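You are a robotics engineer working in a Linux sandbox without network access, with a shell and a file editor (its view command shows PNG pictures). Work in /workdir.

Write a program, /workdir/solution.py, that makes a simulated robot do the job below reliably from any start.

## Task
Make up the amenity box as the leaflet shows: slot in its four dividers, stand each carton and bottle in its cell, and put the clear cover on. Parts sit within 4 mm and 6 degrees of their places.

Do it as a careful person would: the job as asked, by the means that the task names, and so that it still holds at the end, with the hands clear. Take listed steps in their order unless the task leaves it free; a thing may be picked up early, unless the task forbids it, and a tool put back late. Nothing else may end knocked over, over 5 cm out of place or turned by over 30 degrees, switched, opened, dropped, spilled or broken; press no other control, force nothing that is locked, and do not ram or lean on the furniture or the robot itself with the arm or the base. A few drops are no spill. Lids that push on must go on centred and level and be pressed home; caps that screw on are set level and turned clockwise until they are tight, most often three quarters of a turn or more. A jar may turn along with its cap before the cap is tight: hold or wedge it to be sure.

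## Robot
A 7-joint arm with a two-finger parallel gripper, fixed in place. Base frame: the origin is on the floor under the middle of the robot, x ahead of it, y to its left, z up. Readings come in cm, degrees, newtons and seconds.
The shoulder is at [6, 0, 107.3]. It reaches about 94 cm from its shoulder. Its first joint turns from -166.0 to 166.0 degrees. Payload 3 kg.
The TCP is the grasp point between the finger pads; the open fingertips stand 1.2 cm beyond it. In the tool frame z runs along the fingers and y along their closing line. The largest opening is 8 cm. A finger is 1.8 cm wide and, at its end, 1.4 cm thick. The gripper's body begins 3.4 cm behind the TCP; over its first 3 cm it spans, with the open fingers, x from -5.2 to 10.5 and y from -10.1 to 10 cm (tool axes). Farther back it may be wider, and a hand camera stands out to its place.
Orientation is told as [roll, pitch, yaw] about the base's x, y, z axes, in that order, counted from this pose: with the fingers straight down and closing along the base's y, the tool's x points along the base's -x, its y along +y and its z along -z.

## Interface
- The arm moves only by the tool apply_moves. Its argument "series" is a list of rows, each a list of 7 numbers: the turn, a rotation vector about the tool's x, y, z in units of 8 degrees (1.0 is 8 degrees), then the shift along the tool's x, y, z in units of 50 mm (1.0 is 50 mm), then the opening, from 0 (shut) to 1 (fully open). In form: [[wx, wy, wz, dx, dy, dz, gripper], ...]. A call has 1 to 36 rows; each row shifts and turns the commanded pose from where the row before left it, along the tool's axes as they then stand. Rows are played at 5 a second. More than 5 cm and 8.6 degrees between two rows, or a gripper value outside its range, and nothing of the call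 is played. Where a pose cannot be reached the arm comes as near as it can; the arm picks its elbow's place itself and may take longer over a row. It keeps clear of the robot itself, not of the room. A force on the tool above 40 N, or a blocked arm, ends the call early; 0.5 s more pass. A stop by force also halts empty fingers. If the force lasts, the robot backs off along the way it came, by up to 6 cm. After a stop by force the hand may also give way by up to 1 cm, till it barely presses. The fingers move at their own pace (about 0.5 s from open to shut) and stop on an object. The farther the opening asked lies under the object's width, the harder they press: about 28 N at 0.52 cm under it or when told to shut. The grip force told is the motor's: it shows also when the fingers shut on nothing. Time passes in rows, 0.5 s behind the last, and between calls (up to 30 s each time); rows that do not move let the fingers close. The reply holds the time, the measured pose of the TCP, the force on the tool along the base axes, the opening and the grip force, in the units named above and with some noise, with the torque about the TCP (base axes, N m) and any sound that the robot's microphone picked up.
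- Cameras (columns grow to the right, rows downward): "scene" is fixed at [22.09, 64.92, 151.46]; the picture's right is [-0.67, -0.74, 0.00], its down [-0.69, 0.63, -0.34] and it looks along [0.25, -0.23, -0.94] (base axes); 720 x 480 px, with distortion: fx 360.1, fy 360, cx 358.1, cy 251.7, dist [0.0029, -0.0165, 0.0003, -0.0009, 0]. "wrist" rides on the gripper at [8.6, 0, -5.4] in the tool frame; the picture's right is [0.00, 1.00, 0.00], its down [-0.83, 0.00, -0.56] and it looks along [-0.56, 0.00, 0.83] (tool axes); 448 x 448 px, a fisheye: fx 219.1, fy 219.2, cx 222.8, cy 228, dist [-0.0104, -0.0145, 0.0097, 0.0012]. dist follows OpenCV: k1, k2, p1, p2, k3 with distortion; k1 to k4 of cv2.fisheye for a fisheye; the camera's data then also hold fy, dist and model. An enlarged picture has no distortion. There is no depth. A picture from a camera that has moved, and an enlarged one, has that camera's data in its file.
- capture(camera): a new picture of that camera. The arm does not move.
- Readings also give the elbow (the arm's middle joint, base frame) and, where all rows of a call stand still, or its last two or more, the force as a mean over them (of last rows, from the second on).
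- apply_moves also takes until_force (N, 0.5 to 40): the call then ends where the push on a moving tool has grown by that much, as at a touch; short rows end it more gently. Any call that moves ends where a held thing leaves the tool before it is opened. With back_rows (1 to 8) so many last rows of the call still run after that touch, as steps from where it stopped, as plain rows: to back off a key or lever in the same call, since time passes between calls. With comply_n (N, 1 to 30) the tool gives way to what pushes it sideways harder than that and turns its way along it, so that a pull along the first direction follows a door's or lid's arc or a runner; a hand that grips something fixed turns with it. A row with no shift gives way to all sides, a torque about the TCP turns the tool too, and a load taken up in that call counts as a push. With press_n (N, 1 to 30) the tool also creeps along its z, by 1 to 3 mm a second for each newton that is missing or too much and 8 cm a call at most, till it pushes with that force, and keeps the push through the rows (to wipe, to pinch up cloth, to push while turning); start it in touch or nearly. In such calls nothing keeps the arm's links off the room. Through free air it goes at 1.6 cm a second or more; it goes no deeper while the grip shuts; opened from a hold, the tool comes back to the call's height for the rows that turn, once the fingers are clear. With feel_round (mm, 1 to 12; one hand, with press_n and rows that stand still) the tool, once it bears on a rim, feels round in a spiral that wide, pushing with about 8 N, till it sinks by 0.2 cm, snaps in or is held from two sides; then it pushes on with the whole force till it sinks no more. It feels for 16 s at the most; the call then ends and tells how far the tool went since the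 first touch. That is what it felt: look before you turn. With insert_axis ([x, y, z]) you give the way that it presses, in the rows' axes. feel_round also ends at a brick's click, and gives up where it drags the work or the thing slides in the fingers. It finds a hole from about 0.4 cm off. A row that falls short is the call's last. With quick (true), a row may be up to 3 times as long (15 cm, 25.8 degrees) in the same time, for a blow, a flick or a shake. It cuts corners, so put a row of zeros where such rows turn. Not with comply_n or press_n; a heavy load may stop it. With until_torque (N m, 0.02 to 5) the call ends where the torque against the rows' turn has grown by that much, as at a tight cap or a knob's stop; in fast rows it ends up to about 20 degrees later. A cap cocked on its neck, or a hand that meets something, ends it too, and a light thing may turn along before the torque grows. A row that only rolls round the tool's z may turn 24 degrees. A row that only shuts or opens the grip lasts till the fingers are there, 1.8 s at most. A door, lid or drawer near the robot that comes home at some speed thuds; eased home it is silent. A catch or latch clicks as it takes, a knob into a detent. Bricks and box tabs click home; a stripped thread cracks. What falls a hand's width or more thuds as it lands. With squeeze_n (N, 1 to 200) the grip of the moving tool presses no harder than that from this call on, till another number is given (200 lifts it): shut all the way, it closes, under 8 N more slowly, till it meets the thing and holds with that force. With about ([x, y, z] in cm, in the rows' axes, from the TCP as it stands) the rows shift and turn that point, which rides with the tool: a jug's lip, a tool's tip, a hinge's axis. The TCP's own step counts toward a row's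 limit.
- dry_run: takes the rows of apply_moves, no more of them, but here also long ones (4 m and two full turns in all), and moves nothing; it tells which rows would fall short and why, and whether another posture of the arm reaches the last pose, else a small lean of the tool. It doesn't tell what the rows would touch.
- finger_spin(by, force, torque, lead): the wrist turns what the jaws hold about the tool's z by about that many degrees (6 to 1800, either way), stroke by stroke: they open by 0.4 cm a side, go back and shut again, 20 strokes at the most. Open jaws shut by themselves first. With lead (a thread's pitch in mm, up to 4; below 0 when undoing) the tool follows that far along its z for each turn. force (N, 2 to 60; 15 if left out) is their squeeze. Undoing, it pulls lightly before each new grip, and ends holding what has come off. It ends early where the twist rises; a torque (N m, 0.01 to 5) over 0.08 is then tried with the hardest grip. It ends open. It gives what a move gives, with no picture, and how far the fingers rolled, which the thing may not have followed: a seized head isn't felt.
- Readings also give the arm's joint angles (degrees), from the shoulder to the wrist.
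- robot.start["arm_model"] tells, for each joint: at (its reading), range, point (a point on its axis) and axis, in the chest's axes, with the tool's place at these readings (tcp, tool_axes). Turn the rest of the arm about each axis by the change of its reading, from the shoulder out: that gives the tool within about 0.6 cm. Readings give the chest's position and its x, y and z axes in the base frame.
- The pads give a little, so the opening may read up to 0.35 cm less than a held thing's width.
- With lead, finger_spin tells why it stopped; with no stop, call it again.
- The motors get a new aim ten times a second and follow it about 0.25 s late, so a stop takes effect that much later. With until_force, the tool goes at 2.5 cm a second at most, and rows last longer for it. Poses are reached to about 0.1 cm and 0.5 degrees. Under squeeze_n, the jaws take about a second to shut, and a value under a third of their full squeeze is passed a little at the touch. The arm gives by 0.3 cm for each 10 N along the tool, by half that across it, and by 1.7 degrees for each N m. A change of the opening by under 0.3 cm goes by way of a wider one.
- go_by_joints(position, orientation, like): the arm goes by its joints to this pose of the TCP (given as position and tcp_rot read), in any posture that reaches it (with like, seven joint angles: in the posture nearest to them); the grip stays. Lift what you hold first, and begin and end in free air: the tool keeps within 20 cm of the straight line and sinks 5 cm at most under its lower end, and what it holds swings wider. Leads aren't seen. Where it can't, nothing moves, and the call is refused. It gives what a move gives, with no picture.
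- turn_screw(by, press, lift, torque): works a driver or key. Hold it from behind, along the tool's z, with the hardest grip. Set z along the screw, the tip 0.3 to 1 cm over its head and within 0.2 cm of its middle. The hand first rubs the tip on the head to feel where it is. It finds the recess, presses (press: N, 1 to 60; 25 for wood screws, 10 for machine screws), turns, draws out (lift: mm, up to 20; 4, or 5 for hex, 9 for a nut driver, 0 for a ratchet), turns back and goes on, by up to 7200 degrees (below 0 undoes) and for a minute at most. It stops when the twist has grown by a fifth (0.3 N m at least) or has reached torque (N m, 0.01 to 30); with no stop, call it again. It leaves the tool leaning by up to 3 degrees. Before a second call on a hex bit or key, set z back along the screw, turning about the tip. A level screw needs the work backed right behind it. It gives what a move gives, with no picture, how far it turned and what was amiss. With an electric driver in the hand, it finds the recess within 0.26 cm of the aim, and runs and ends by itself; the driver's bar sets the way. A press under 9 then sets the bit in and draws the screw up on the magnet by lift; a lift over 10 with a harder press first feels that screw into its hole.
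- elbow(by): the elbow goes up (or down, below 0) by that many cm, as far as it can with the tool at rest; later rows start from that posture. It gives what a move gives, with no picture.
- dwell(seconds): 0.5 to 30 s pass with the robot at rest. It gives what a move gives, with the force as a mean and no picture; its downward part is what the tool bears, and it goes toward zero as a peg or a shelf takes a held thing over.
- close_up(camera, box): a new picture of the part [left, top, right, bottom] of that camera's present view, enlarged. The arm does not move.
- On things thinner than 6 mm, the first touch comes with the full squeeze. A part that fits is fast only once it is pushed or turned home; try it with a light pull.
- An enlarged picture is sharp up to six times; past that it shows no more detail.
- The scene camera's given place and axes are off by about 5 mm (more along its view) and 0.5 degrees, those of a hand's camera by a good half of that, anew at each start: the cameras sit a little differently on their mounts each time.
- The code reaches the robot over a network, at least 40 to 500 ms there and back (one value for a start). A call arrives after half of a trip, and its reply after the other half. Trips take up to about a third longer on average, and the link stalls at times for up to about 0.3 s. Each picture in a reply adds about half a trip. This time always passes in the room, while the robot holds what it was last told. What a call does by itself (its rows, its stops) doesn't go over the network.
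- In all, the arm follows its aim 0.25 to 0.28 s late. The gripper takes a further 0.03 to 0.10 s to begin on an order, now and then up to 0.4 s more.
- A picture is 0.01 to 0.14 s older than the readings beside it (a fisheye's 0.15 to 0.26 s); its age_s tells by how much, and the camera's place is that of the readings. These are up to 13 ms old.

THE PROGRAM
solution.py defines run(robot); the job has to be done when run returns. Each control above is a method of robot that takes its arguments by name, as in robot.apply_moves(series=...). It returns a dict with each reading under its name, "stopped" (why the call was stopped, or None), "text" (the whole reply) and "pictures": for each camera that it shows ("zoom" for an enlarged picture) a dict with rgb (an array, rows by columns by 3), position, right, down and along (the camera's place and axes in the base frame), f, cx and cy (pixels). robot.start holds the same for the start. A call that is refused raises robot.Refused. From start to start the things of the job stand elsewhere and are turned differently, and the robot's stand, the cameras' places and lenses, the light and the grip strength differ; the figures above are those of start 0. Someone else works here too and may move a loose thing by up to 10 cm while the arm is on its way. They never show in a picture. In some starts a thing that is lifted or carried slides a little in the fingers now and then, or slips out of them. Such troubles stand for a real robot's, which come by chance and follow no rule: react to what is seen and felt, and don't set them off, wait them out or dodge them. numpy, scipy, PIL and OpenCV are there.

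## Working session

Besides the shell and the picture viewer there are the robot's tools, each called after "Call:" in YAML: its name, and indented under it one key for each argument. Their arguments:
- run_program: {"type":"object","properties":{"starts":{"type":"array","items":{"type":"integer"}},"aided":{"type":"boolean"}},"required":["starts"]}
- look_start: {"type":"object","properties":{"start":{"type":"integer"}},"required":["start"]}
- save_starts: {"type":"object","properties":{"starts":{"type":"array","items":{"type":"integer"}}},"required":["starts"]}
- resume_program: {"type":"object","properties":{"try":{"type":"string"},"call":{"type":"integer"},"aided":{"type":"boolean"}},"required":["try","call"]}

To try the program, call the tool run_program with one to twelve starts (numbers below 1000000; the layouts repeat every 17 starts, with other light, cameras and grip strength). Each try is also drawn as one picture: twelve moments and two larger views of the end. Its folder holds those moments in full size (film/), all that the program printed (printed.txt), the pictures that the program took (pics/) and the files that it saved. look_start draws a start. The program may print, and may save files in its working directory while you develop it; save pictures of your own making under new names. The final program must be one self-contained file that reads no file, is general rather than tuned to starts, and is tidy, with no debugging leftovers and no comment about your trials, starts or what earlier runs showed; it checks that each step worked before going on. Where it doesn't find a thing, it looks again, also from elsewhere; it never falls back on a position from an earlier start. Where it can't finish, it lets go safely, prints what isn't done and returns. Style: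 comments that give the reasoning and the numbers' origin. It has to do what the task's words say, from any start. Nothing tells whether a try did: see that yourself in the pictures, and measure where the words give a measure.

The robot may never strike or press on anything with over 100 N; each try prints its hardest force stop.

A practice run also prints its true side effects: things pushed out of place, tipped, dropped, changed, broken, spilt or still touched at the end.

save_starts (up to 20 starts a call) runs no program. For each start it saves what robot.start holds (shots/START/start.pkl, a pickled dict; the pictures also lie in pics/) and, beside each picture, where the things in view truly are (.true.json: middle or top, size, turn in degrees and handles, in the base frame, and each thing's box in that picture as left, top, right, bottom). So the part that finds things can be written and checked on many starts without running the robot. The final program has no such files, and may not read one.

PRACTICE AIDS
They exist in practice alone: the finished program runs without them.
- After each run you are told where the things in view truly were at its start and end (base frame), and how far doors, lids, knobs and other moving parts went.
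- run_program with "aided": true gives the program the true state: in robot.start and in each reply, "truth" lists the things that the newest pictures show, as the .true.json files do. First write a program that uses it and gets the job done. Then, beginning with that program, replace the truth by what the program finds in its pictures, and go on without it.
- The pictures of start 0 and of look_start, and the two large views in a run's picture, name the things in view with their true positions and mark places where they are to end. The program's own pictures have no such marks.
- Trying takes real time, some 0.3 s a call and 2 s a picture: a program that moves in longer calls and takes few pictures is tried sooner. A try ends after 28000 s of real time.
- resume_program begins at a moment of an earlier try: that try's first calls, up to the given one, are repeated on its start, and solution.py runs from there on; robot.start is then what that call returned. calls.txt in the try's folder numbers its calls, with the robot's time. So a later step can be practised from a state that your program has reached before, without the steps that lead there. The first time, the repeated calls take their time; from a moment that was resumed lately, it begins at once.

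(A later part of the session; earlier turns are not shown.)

Call:
run_program:
  starts: [329,330,331,332,333,334,335,336,337,338]

```text
start 329: the program ran to its end; ended at 596 s after 363 calls; force stops 0; side effects: none; picture: runs/047_start329/film.png
truly, at the start (base frame, cm): amenity box middle [51.9, 54.9, 81.7], turned -124.0 degrees; plain long divider middle [37.9, 69.9, 82.2], turned 43.0 degrees; grooved long divider middle [40.4, 67.2, 82.2], turned 43.0 degrees; short divider middle [39.0, 61.3, 82.2], turned 43.0 degrees; short divider middle [46.3, 68.2, 82.2], turned 43.0 degrees; dental kit carton middle [60.4, 40.7, 82.0], turned -99.0 degrees; dental kit carton middle [78.4, 44.5, 82.0], turned -45.0 degrees; shower cap carton middle [75.4, 33.5, 82.3], turned -167.0 degrees; sewing kit carton middle [78.4, 26.5, 82.3], turned -115.0 degrees; lotion bottle middle [65.6, 27.3, 82.9], turned -157.0 degrees; lotion bottle middle [68.6, 35.9, 82.9], turned -32.0 degrees; clear cover middle [25.8, 78.7, 84.4], turned 39.0 degrees; divider rack middle [40.3, 67.3, 80.8], turned -47.0 degrees
truly, at the end (base frame, cm): amenity box middle [51.9, 54.9, 81.7], turned -124.0 degrees; plain long divider middle [53.4, 54.0, 82.8], turned 56.0 degrees; grooved long divider middle [51.2, 55.3, 82.8], turned -124.0 degrees; short divider middle [51.9, 59.2, 82.8], turned 145.0 degrees; short divider middle [48.2, 53.7, 82.8], turned 146.0 degrees; dental kit carton middle [54.3, 53.3, 83.2], turned -124.0 degrees; dental kit carton middle [52.3, 54.6, 83.2], turned -124.0 degrees; shower cap carton middle [53.6, 61.7, 83.5], turned -125.0 degrees; sewing kit carton middle [50.1, 56.4, 83.5], turned -124.0 degrees; lotion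 bottle middle [45.3, 49.5, 84.1], turned -131.0 degrees; lotion bottle middle [47.3, 52.1, 84.1], turned -21.0 degrees; clear cover middle [52.0, 55.0, 85.6], turned 56.0 degrees; divider rack middle [40.3, 67.3, 80.8], turned -47.0 degrees; leaflet middle [65.6, 72.2, 94.3], turned -44.0 degrees
truly, parts that move: top amenity cupboard drawer slides from 0 (shut) to 308 (open) mm: 0 at the start, 0 to 0 on the way, 0 at the end; left amenity cupboard door turns from 0 (shut) to 108 (open) degrees: 0 at the start, 0 to 0 on the way, 0 at the end; middle amenity cupboard drawer slides from 0 (shut) to 308 (open) mm: 0 at the start, 0 to 0 on the way, 0 at the end
The box is made up.

start 330: the program ran to its end; ended at 799 s after 380 calls; force stops 0; side effects: none; picture: runs/047_start330/film.png
truly, at the start (base frame, cm): amenity box middle [37.2, 57.3, 81.7], turned -42.0 degrees; plain long divider middle [21.2, 73.5, 82.2], turned 45.0 degrees; grooved long divider middle [23.8, 71.0, 82.2], turned 45.0 degrees; short divider middle [22.6, 65.1, 82.2], turned 45.0 degrees; short divider middle [29.7, 72.1, 82.2], turned 45.0 degrees; dental kit carton middle [45.0, 42.6, 82.0], turned 42.0 degrees; dental kit carton middle [74.9, 33.2, 82.0], turned -107.0 degrees; shower cap carton middle [50.6, 26.6, 82.3], turned 147.0 degrees; sewing kit carton middle [58.0, 28.6, 82.3], turned 59.0 degrees; lotion bottle middle [61.2, 23.0, 82.9], turned 63.0 degrees; lotion bottle middle [68.7, 46.2, 82.9], turned 121.0 degrees; clear cover middle [13.3, 79.3, 84.4], turned 44.0 degrees; leaflet middle [50.7, 71.5, 94.3], turned -47.0 degrees; divider rack middle [23.7, 71.1, 80.8], turned -45.0 degrees
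truly, at the end (base frame, cm): amenity box middle [37.2, 57.3, 81.7], turned -42.0 degrees; plain long divider middle [38.3, 58.5, 82.8], turned -42.0 degrees; grooved long divider middle [36.6, 56.6, 82.8], turned -42.0 degrees; short divider middle [32.8, 57.8, 82.8], turned 48.0 degrees; short divider middle [37.8, 53.4, 82.8], turned 48.0 degrees; dental kit carton middle [39.1, 59.6, 83.2], turned 138.0 degrees; dental kit carton middle [37.4, 57.7, 83.2], turned -41.0 degrees; shower cap carton middle [30.6, 59.8, 83.5], turned 139.0 degrees; sewing kit carton middle [35.3, 55.5, 83.5], turned 138.0 degrees; lotion bottle middle [39.1, 52.1, 84.1], turned 105.0 degrees; lotion bottle middle [41.6, 50.0, 84.1], turned 140.0 degrees; clear cover middle [37.1, 57.2, 85.6], turned -41.0 degrees; leaflet middle [50.7, 71.5, 94.3], turned -47.0 degrees; divider rack middle [23.5, 71.3, 80.8], turned -44.0 degrees
truly, parts that move: top amenity cupboard drawer slides from 0 (shut) to 308 (open) mm: 0 at the start, 0 to 0 on the way, 0 at the end; left amenity cupboard door turns from 0 (shut) to 108 (open) degrees: 0 at the start, 0 to 0 on the way, 0 at the end
Setback: the hand touched something on its way to the left bottle
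The box is made up.

start 331: the program ran to its end; ended at 764 s after 398 calls; force stops 0; side effects: none; picture: runs/047_start331/film.png
truly, at the start (base frame, cm): amenity box middle [48.3, 55.4, 81.7], turned -48.0 degrees; plain long divider middle [31.8, 70.0, 82.2], turned 45.0 degrees; grooved long divider middle [34.4, 67.4, 82.2], turned 45.0 degrees; short divider middle [33.2, 61.5, 82.2], turned 45.0 degrees; short divider middle [40.3, 68.6, 82.2], turned 45.0 degrees; dental kit carton middle [38.9, 47.6, 82.0], turned 134.0 degrees; dental kit carton middle [67.0, 42.7, 82.0], turned 63.0 degrees; shower cap carton middle [59.9, 26.7, 82.3], turned 153.0 degrees; sewing kit carton middle [81.5, 37.8, 82.3], turned -54.0 degrees; lotion bottle middle [72.8, 25.7, 82.9], turned -42.0 degrees; lotion bottle middle [53.3, 34.5, 82.9], turned -104.0 degrees; clear cover middle [22.7, 73.7, 84.4], turned 46.0 degrees; divider rack middle [34.3, 67.5, 80.8], turned -45.0 degrees
truly, at the end (base frame, cm): amenity box middle [47.5, 54.8, 81.7], turned -48.0 degrees; plain long divider middle [48.9, 56.0, 82.8], turned -48.0 degrees; grooved long divider middle [47.0, 54.2, 82.8], turned -48.0 degrees; short divider middle [43.3, 55.8, 82.8], turned 41.0 degrees; short divider middle [47.8, 50.8, 82.8], turned 42.0 degrees; dental kit carton middle [49.8, 56.7, 83.2], turned 132.0 degrees; dental kit carton middle [47.9, 55.1, 83.2], turned 132.0 degrees; shower cap carton middle [41.3, 58.0, 83.5], turned 132.0 degrees; sewing kit carton middle [45.6, 53.3, 83.5], turned 132.0 degrees; lotion bottle middle [51.1, 46.9, 84.1], turned -15.0 degrees; lotion bottle middle [49.0, 49.3, 84.1], turned -76.0 degrees; clear cover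 middle [47.5, 54.8, 85.6], turned -48.0 degrees; divider rack middle [34.2, 67.6, 80.8], turned -45.0 degrees; leaflet middle [56.0, 73.4, 94.3], turned -45.0 degrees
truly, parts that move: top amenity cupboard drawer slides from 0 (shut) to 308 (open) mm: 0 at the start, 0 to 0 on the way, 0 at the end; left amenity cupboard door turns from 0 (shut) to 108 (open) degrees: 0 at the start, 0 to 0 on the way, 0 at the end
Setback: the shower cap slipped out of the fingers
The box is made up.

start 332: the program ran to its end; ended at 741 s after 378 calls; force stops 0; side effects: none; picture: runs/047_start332/film.png
truly, at the start (base frame, cm): amenity box middle [39.4, 67.0, 81.7], turned -49.0 degrees; plain long divider middle [21.2, 80.6, 82.2], turned 45.0 degrees; grooved long divider middle [23.8, 78.0, 82.2], turned 45.0 degrees; short divider middle [22.6, 72.1, 82.2], turned 45.0 degrees; short divider middle [29.7, 79.2, 82.2], turned 45.0 degrees; dental kit carton middle [48.1, 52.4, 82.0], turned 45.0 degrees; dental kit carton middle [61.3, 30.8, 82.0], turned -34.0 degrees; shower cap carton middle [59.2, 53.3, 82.3], turned -159.0 degrees; sewing kit carton middle [37.6, 50.1, 82.3], turned -140.0 degrees; lotion bottle middle [65.0, 48.1, 82.9], turned 70.0 degrees; lotion bottle middle [48.4, 44.1, 82.9], turned -83.0 degrees; clear cover middle [12.9, 85.5, 84.4], turned 53.0 degrees
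truly, at the end (base frame, cm): amenity box middle [37.8, 65.7, 81.7], turned -49.0 degrees; plain long divider middle [39.1, 66.9, 82.8], turned 131.0 degrees; grooved long divider middle [37.2, 65.1, 82.8], turned -49.0 degrees; short divider middle [33.6, 66.8, 82.8], turned 40.0 degrees; short divider middle [38.0, 61.7, 82.8], turned 40.0 degrees; dental kit carton middle [40.0, 67.6, 83.2], turned 131.0 degrees; dental kit carton middle [38.2, 66.0, 83.2], turned -49.0 degrees; shower cap carton middle [31.6, 69.1, 83.5], turned -51.0 degrees; sewing kit carton middle [35.8, 64.2, 83.5], turned -49.0 degrees; lotion bottle middle [41.3, 57.8, 84.1], turned 81.0 degrees; lotion bottle middle [39.2, 60.3, 84.1], turned -72.0 degrees; clear cover middle [16.1, 91.1, 84.4], turned 52.0 degrees; divider rack middle [23.7, 78.1, 80.8], turned -45.0 degrees
truly, parts that move: top amenity cupboard drawer slides from 0 (shut) to 308 (open) mm: 0 at the start, 0 to 0 on the way, 0 at the end; left amenity cupboard door turns from 0 (shut) to 108 (open) degrees: 0 at the start, 0 to 0 on the way, 0 at the end
Setback: the cover is no longer where it was
Setback: there is no way to take hold of the cover
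Setback: there is no way to take hold of the cover
Setback: there is no way to take hold of the cover
Setback: there is no way to take hold of the cover
Not in place: cover.

start 333: the program ran to its end; ended at 622 s after 346 calls; force stops 0; side effects: none; picture: runs/047_start333/film.png
truly, at the start (base frame, cm): amenity box middle [57.3, 53.5, 81.7], turned -33.0 degrees; plain long divider middle [39.7, 69.8, 82.2], turned 43.0 degrees; grooved long divider middle [42.2, 67.2, 82.2], turned 43.0 degrees; short divider middle [40.8, 61.3, 82.2], turned 43.0 degrees; short divider middle [48.1, 68.1, 82.2], turned 43.0 degrees; dental kit carton middle [66.8, 42.1, 82.0], turned 45.0 degrees; dental kit carton middle [70.7, 38.0, 82.0], turned 49.0 degrees; shower cap carton middle [45.3, 46.2, 82.3], turned -57.0 degrees; sewing kit carton middle [73.5, 24.3, 82.3], turned 23.0 degrees; lotion bottle middle [80.4, 21.9, 82.9], turned 45.0 degrees; lotion bottle middle [76.8, 34.9, 82.9], turned -22.0 degrees; clear cover middle [29.5, 75.2, 84.4], turned -149.0 degrees
truly, at the end (base frame, cm): amenity box middle [57.3, 53.5, 81.7], turned -33.0 degrees; plain long divider middle [58.3, 54.9, 82.8], turned -33.0 degrees; grooved long divider middle [56.9, 52.8, 82.8], turned -33.0 degrees; short divider middle [52.9, 53.4, 82.8], turned 57.0 degrees; short divider middle [58.6, 49.7, 82.8], turned 57.0 degrees; dental kit carton middle [58.8, 56.0, 83.2], turned 147.0 degrees; dental kit carton middle [57.6, 53.9, 83.2], turned 147.0 degrees; shower cap carton middle [50.4, 55.0, 83.5], turned -33.0 degrees; sewing kit carton middle [55.8, 51.5, 83.5], turned 147.0 degrees; lotion bottle middle [60.1, 48.7, 84.1], turned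 105.0 degrees; lotion bottle middle [62.8, 47.0, 84.1], turned 5.0 degrees; clear cover middle [57.4, 53.6, 85.6], turned 147.0 degrees; divider rack middle [42.1, 67.3, 80.8], turned -47.0 degrees; leaflet middle [72.8, 64.6, 94.3], turned -46.0 degrees
truly, parts that move: top amenity cupboard drawer slides from 0 (shut) to 308 (open) mm: 0 at the start, 0 to 0 on the way, 0 at the end; left amenity cupboard door turns from 0 (shut) to 108 (open) degrees: 0 at the start, 0 to 0 on the way, 0 at the end; middle amenity cupboard drawer slides from 0 (shut) to 308 (open) mm: 0 at the start, 0 to 0 on the way, 0 at the end
The box is made up.

start 334: the program ran to its end; ended at 623 s after 347 calls; force stops 0; side effects: none; picture: runs/047_start334/film.png
truly, at the start (base frame, cm): amenity box middle [48.6, 50.3, 81.7], turned -152.0 degrees; plain long divider middle [34.9, 65.4, 82.2], turned 50.0 degrees; grooved long divider middle [37.7, 63.1, 82.2], turned 50.0 degrees; short divider middle [37.0, 57.1, 82.2], turned 50.0 degrees; short divider middle [43.5, 64.8, 82.2], turned 50.0 degrees; dental kit carton middle [79.4, 41.8, 82.0], turned -135.0 degrees; dental kit carton middle [63.0, 34.0, 82.0], turned 61.0 degrees; shower cap carton middle [68.5, 26.4, 82.3], turned 68.0 degrees; sewing kit carton middle [86.8, 21.7, 82.3], turned -50.0 degrees; lotion bottle middle [56.5, 40.0, 82.9], turned 118.0 degrees; lotion bottle middle [80.5, 17.8, 82.9], turned -108.0 degrees; clear cover middle [26.5, 72.3, 84.4], turned 49.0 degrees
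truly, at the end (base frame, cm): amenity box middle [48.7, 50.4, 81.7], turned -152.0 degrees; plain long divider middle [49.5, 48.8, 82.8], turned 28.0 degrees; grooved long divider middle [48.2, 51.1, 82.8], turned -152.0 degrees; short divider middle [50.7, 54.2, 82.8], turned 118.0 degrees; short divider middle [44.8, 51.0, 82.8], turned 118.0 degrees; dental kit carton middle [50.1, 47.7, 83.2], turned -152.0 degrees; dental kit carton middle [49.0, 49.9, 83.2], turned 28.0 degrees; shower cap carton middle [53.3, 55.6, 83.5], turned 28.0 degrees; sewing kit carton middle [47.7, 52.6, 83.5], turned 27.0 degrees; lotion bottle middle [43.2, 50.1, 84.1], turned 87.0 degrees; lotion bottle middle [40.2, 48.5, 84.1], turned -94.0 degrees; clear cover middle [48.6, 50.4, 85.6], turned 28.0 degrees; divider rack middle [37.5, 63.2, 80.8], turned -40.0 degrees; leaflet middle [65.3, 63.9, 94.3], turned -45.0 degrees
truly, parts that move: top amenity cupboard drawer slides from 0 (shut) to 308 (open) mm: 0 at the start, 0 to 0 on the way, 0 at the end; left amenity cupboard door turns from 0 (shut) to 108 (open) degrees: 0 at the start, 0 to 0 on the way, 0 at the end; middle amenity cupboard drawer slides from 0 (shut) to 308 (open) mm: 0 at the start, 0 to 0 on the way, 0 at the end
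The box is made up.

start 335: the program ran to its end; ended at 779 s after 368 calls; force stops 0; side effects: none; picture: runs/047_start335/film.png
truly, at the start (base frame, cm): amenity box middle [48.2, -43.3, 81.7], turned 76.0 degrees; plain long divider middle [66.2, -27.5, 82.2], turned -44.0 degrees; grooved long divider middle [63.7, -30.1, 82.2], turned -44.0 degrees; short divider middle [57.8, -29.1, 82.2], turned -44.0 degrees; short divider middle [65.0, -36.0, 82.2], turned -44.0 degrees; dental kit carton middle [38.5, -56.2, 82.0], turned -45.0 degrees; dental kit carton middle [32.4, -84.2, 82.0], turned -128.0 degrees; shower cap carton middle [16.9, -72.5, 82.3], turned -41.0 degrees; sewing kit carton middle [34.9, -64.5, 82.3], turned -84.0 degrees; lotion bottle middle [29.1, -75.0, 82.9], turned 67.0 degrees; lotion bottle middle [20.6, -57.9, 82.9], turned 84.0 degrees; clear cover middle [75.7, -24.4, 84.4], turned -47.0 degrees
truly, at the end (base frame, cm): amenity box middle [48.3, -43.3, 81.7], turned 76.0 degrees; plain long divider middle [46.6, -43.0, 82.8], turned 76.0 degrees; grooved long divider middle [49.1, -43.6, 82.8], turned 76.0 degrees; short divider middle [51.3, -41.0, 82.8], turned -14.0 degrees; dental kit carton middle [45.4, -42.5, 83.2], turned 76.0 degrees; dental kit carton middle [47.8, -43.2, 83.2], turned 76.0 degrees; shower cap carton middle [49.0, -50.6, 83.5], turned 76.0 degrees; sewing kit carton middle [50.6, -44.3, 83.5], turned 76.0 degrees; lotion bottle middle [52.5, -36.2, 84.1], turned 127.0 degrees; lotion bottle middle [51.8, -39.4, 84.1], turned 160.0 degrees; clear cover middle [48.3, -43.3, 85.6], turned -104.0 degrees; divider rack middle [63.8, -30.0, 80.8], turned -134.0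 degrees; leaflet middle [63.9, -58.2, 94.3], turned -135.0 degrees
truly, parts that move: top amenity cupboard drawer slides from 0 (shut) to 308 (open) mm: 0 at the start, 0 to 0 on the way, 0 at the end; left amenity cupboard door turns from 0 (shut) to 108 (open) degrees: 0 at the start, 0 to 0 on the way, 0 at the end; middle amenity cupboard drawer slides from 0 (shut) to 308 (open) mm: 0 at the start, 0 to 0 on the way, 0 at the end
The box is made up.

start 336: the program ran to its end; ended at 650 s after 355 calls; force stops 0; side effects: none; picture: runs/047_start336/film.png
truly, at the start (base frame, cm): amenity box middle [41.5, 48.2, 81.7], turned -43.0 degrees; plain long divider middle [23.0, 60.7, 82.2], turned 45.0 degrees; grooved long divider middle [25.6, 58.1, 82.2], turned 45.0 degrees; short divider middle [24.5, 52.2, 82.2], turned 45.0 degrees; short divider middle [31.5, 59.3, 82.2], turned 45.0 degrees; dental kit carton middle [53.5, 28.8, 82.0], turned 135.0 degrees; dental kit carton middle [79.1, 24.6, 82.0], turned 38.0 degrees; shower cap carton middle [32.2, 41.6, 82.3], turned 116.0 degrees; sewing kit carton middle [63.0, 40.3, 82.3], turned 43.0 degrees; lotion bottle middle [49.4, 24.2, 82.9], turned 89.0 degrees; lotion bottle middle [42.1, 30.6, 82.9], turned 109.0 degrees; clear cover middle [19.0, 72.3, 84.4], turned -132.0 degrees
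truly, at the end (base frame, cm): amenity box middle [41.1, 48.0, 81.7], turned -43.0 degrees; plain long divider middle [42.3, 49.2, 82.8], turned 137.0 degrees; grooved long divider middle [40.6, 47.3, 82.8], turned -43.0 degrees; short divider middle [36.8, 48.7, 82.8], turned 46.0 degrees; short divider middle [41.7, 44.0, 82.8], turned 46.0 degrees; dental kit carton middle [43.1, 50.1, 83.2], turned 137.0 degrees; dental kit carton middle [41.5, 48.3, 83.2], turned 137.0 degrees; shower cap carton middle [34.6, 50.7, 83.5], turned 136.0 degrees; sewing kit carton middle [39.3, 46.3, 83.5], turned 136.0 degrees; lotion bottle middle [45.3, 40.4, 84.1], turned 106.0 degrees; lotion bottle middle [43.0, 42.8, 84.1], turned 126.0 degrees; clear cover middle [41.2, 47.9, 85.6], turned 137.0 degrees; leaflet middle [51.3, 64.3, 94.3], turned -42.0 degrees; divider rack middle [25.6, 58.2, 80.8], turned -45.0 degrees
truly, parts that move: top amenity cupboard drawer slides from 0 (shut) to 308 (open) mm: 0 at the start, 0 to 0 on the way, 0 at the end; left amenity cupboard door turns from 0 (shut) to 108 (open) degrees: 0 at the start, 0 to 0 on the way, 0 at the end; middle amenity cupboard drawer slides from 0 (shut) to 308 (open) mm: 0 at the start, 0 to 0 on the way, 0 at the end
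The box is made up.

start 337: the program ran to its end; ended at 628 s after 344 calls; force stops 0; side effects: none; picture: runs/047_start337/film.png
truly, at the start (base frame, cm): amenity box middle [42.3, 55.7, 81.7], turned 58.0 degrees; plain long divider middle [27.5, 71.3, 82.2], turned 32.0 degrees; grooved long divider middle [29.5, 68.2, 82.2], turned 32.0 degrees; short divider middle [27.0, 62.7, 82.2], turned 32.0 degrees; short divider middle [35.5, 68.0, 82.2], turned 32.0 degrees; dental kit carton middle [53.2, 49.8, 82.0], turned 40.0 degrees; dental kit carton middle [58.2, 46.6, 82.0], turned 46.0 degrees; shower cap carton middle [69.6, 24.8, 82.3], turned -102.0 degrees; sewing kit carton middle [64.5, 40.6, 82.3], turned -142.0 degrees; lotion bottle middle [58.9, 31.9, 82.9], turned -79.0 degrees; lotion bottle middle [72.9, 43.5, 82.9], turned -175.0 degrees; clear cover middle [19.4, 84.6, 84.4], turned 46.0 degrees
truly, at the end (base frame, cm): amenity box middle [42.4, 55.7, 81.7], turned 58.0 degrees; plain long divider middle [40.9, 56.7, 82.8], turned 58.0 degrees; grooved long divider middle [43.1, 55.2, 82.8], turned 58.0 degrees; short divider middle [42.4, 51.3, 82.8], turned 149.0 degrees; short divider middle [46.1, 57.0, 82.8], turned 149.0 degrees; dental kit carton middle [39.9, 57.3, 83.2], turned 58.0 degrees; dental kit carton middle [41.9, 55.9, 83.2], turned 58.0 degrees; shower cap carton middle [40.9, 48.7, 83.5], turned -122.0 degrees; sewing kit carton middle [44.3, 54.2, 83.5], turned -121.0 degrees; lotion bottle middle [48.8, 61.1, 84.1], turned -81.0 degrees; lotion bottle middle [47.0, 58.4, 84.1], turned -161.0 degrees; clear cover middle [42.4, 55.6, 85.6], turned 58.0 degrees; divider rack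 middle [29.4, 68.3, 80.8], turned -58.0 degrees; leaflet middle [53.0, 76.0, 94.3], turned -45.0 degrees
truly, parts that move: top amenity cupboard drawer slides from 0 (shut) to 308 (open) mm: 0 at the start, 0 to 0 on the way, 0 at the end; left amenity cupboard door turns from 0 (shut) to 108 (open) degrees: 0 at the start, 0 to 0 on the way, 0 at the end; middle amenity cupboard drawer slides from 0 (shut) to 308 (open) mm: 0 at the start, 0 to 0 on the way, 0 at the end
The box is made up.

start 338: the program ran to its end; ended at 629 s after 359 calls; force stops 0; side effects: none; picture: runs/047_start338/film.png
truly, at the start (base frame, cm): amenity box middle [38.6, 52.5, 81.7], turned -41.0 degrees; plain long divider middle [24.7, 70.0, 82.2], turned 45.0 degrees; grooved long divider middle [27.3, 67.4, 82.2], turned 45.0 degrees; short divider middle [26.2, 61.5, 82.2], turned 45.0 degrees; short divider middle [33.2, 68.6, 82.2], turned 45.0 degrees; dental kit carton middle [52.7, 43.3, 82.0], turned 47.0 degrees; dental kit carton middle [65.5, 24.5, 82.0], turned -135.0 degrees; shower cap carton middle [68.0, 16.6, 82.3], turned -105.0 degrees; sewing kit carton middle [73.8, 36.7, 82.3], turned -78.0 degrees; lotion bottle middle [64.4, 46.2, 82.9], turned 111.0 degrees; lotion bottle middle [35.7, 41.4, 82.9], turned 163.0 degrees; clear cover middle [15.0, 74.8, 84.4], turned 42.0 degrees
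truly, at the end (base frame, cm): amenity box middle [38.5, 52.4, 81.7], turned -41.0 degrees; plain long divider middle [39.7, 53.7, 82.8], turned -40.0 degrees; grooved long divider middle [38.0, 51.7, 82.8], turned -40.0 degrees; short divider middle [34.2, 52.8, 82.8], turned 49.0 degrees; short divider middle [39.3, 48.4, 82.8], turned 49.0 degrees; dental kit carton middle [40.4, 54.6, 83.2], turned 140.0 degrees; dental kit carton middle [38.9, 52.7, 83.2], turned -41.0 degrees; shower cap carton middle [31.9, 54.7, 83.5], turned -40.0 degrees; sewing kit carton middle [36.7, 50.7, 83.5], turned -42.0 degrees; lotion bottle middle [43.1, 44.9, 84.1], turned 116.0 degrees; lotion bottle middle [40.6, 47.2, 84.1], turned 168.0 degrees; clear cover middle [38.5, 52.3, 85.6], turned -40.0 degrees; divider rack middle [27.3, 67.5, 80.8], turned -45.0 degrees; leaflet middle [52.4, 70.1, 94.3], turned -44.0 degrees
truly, parts that move: top amenity cupboard drawer slides from 0 (shut) to 308 (open) mm: 0 at the start, 0 to 0 on the way, 0 at the end; left amenity cupboard door turns from 0 (shut) to 108 (open) degrees: 0 at the start, 0 to 0 on the way, 0 at the end
Setback: the cover is no longer where it was
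The box is made up.
```

```bash
cd /workdir; md5sum solution.py /tmp/final_v1.py; wc -l solution.py src/*; ls runs | tail -15; ps aux | grep python | head
```

```text
5a1635584fbed5c30fadbbcaf821a8cb  solution.py
5a1635584fbed5c30fadbbcaf821a8cb  /tmp/final_v1.py
  2085 solution.py
    92 src/10_geometry.py
   138 src/20_shape.py
    86 src/25_parts.py
   247 src/30_view.py
   177 src/35_search.py
    79 src/37_fallen.py
   160 src/40_arm.py
   364 src/50_bench.py
   368 src/60_plan.py
   262 src/70_hand.py
   113 src/80_main.py
  4171 total
046_start319
046_start320
046_start321
046_start322
046_start323
047_start329
047_start330
047_start331
047_start332
047_start333
047_start334
047_start335
047_start336
047_start337
047_start338
agent    13543  0.0  0.0   4320  2660 ?        S    05:19   0:00 grep python
```

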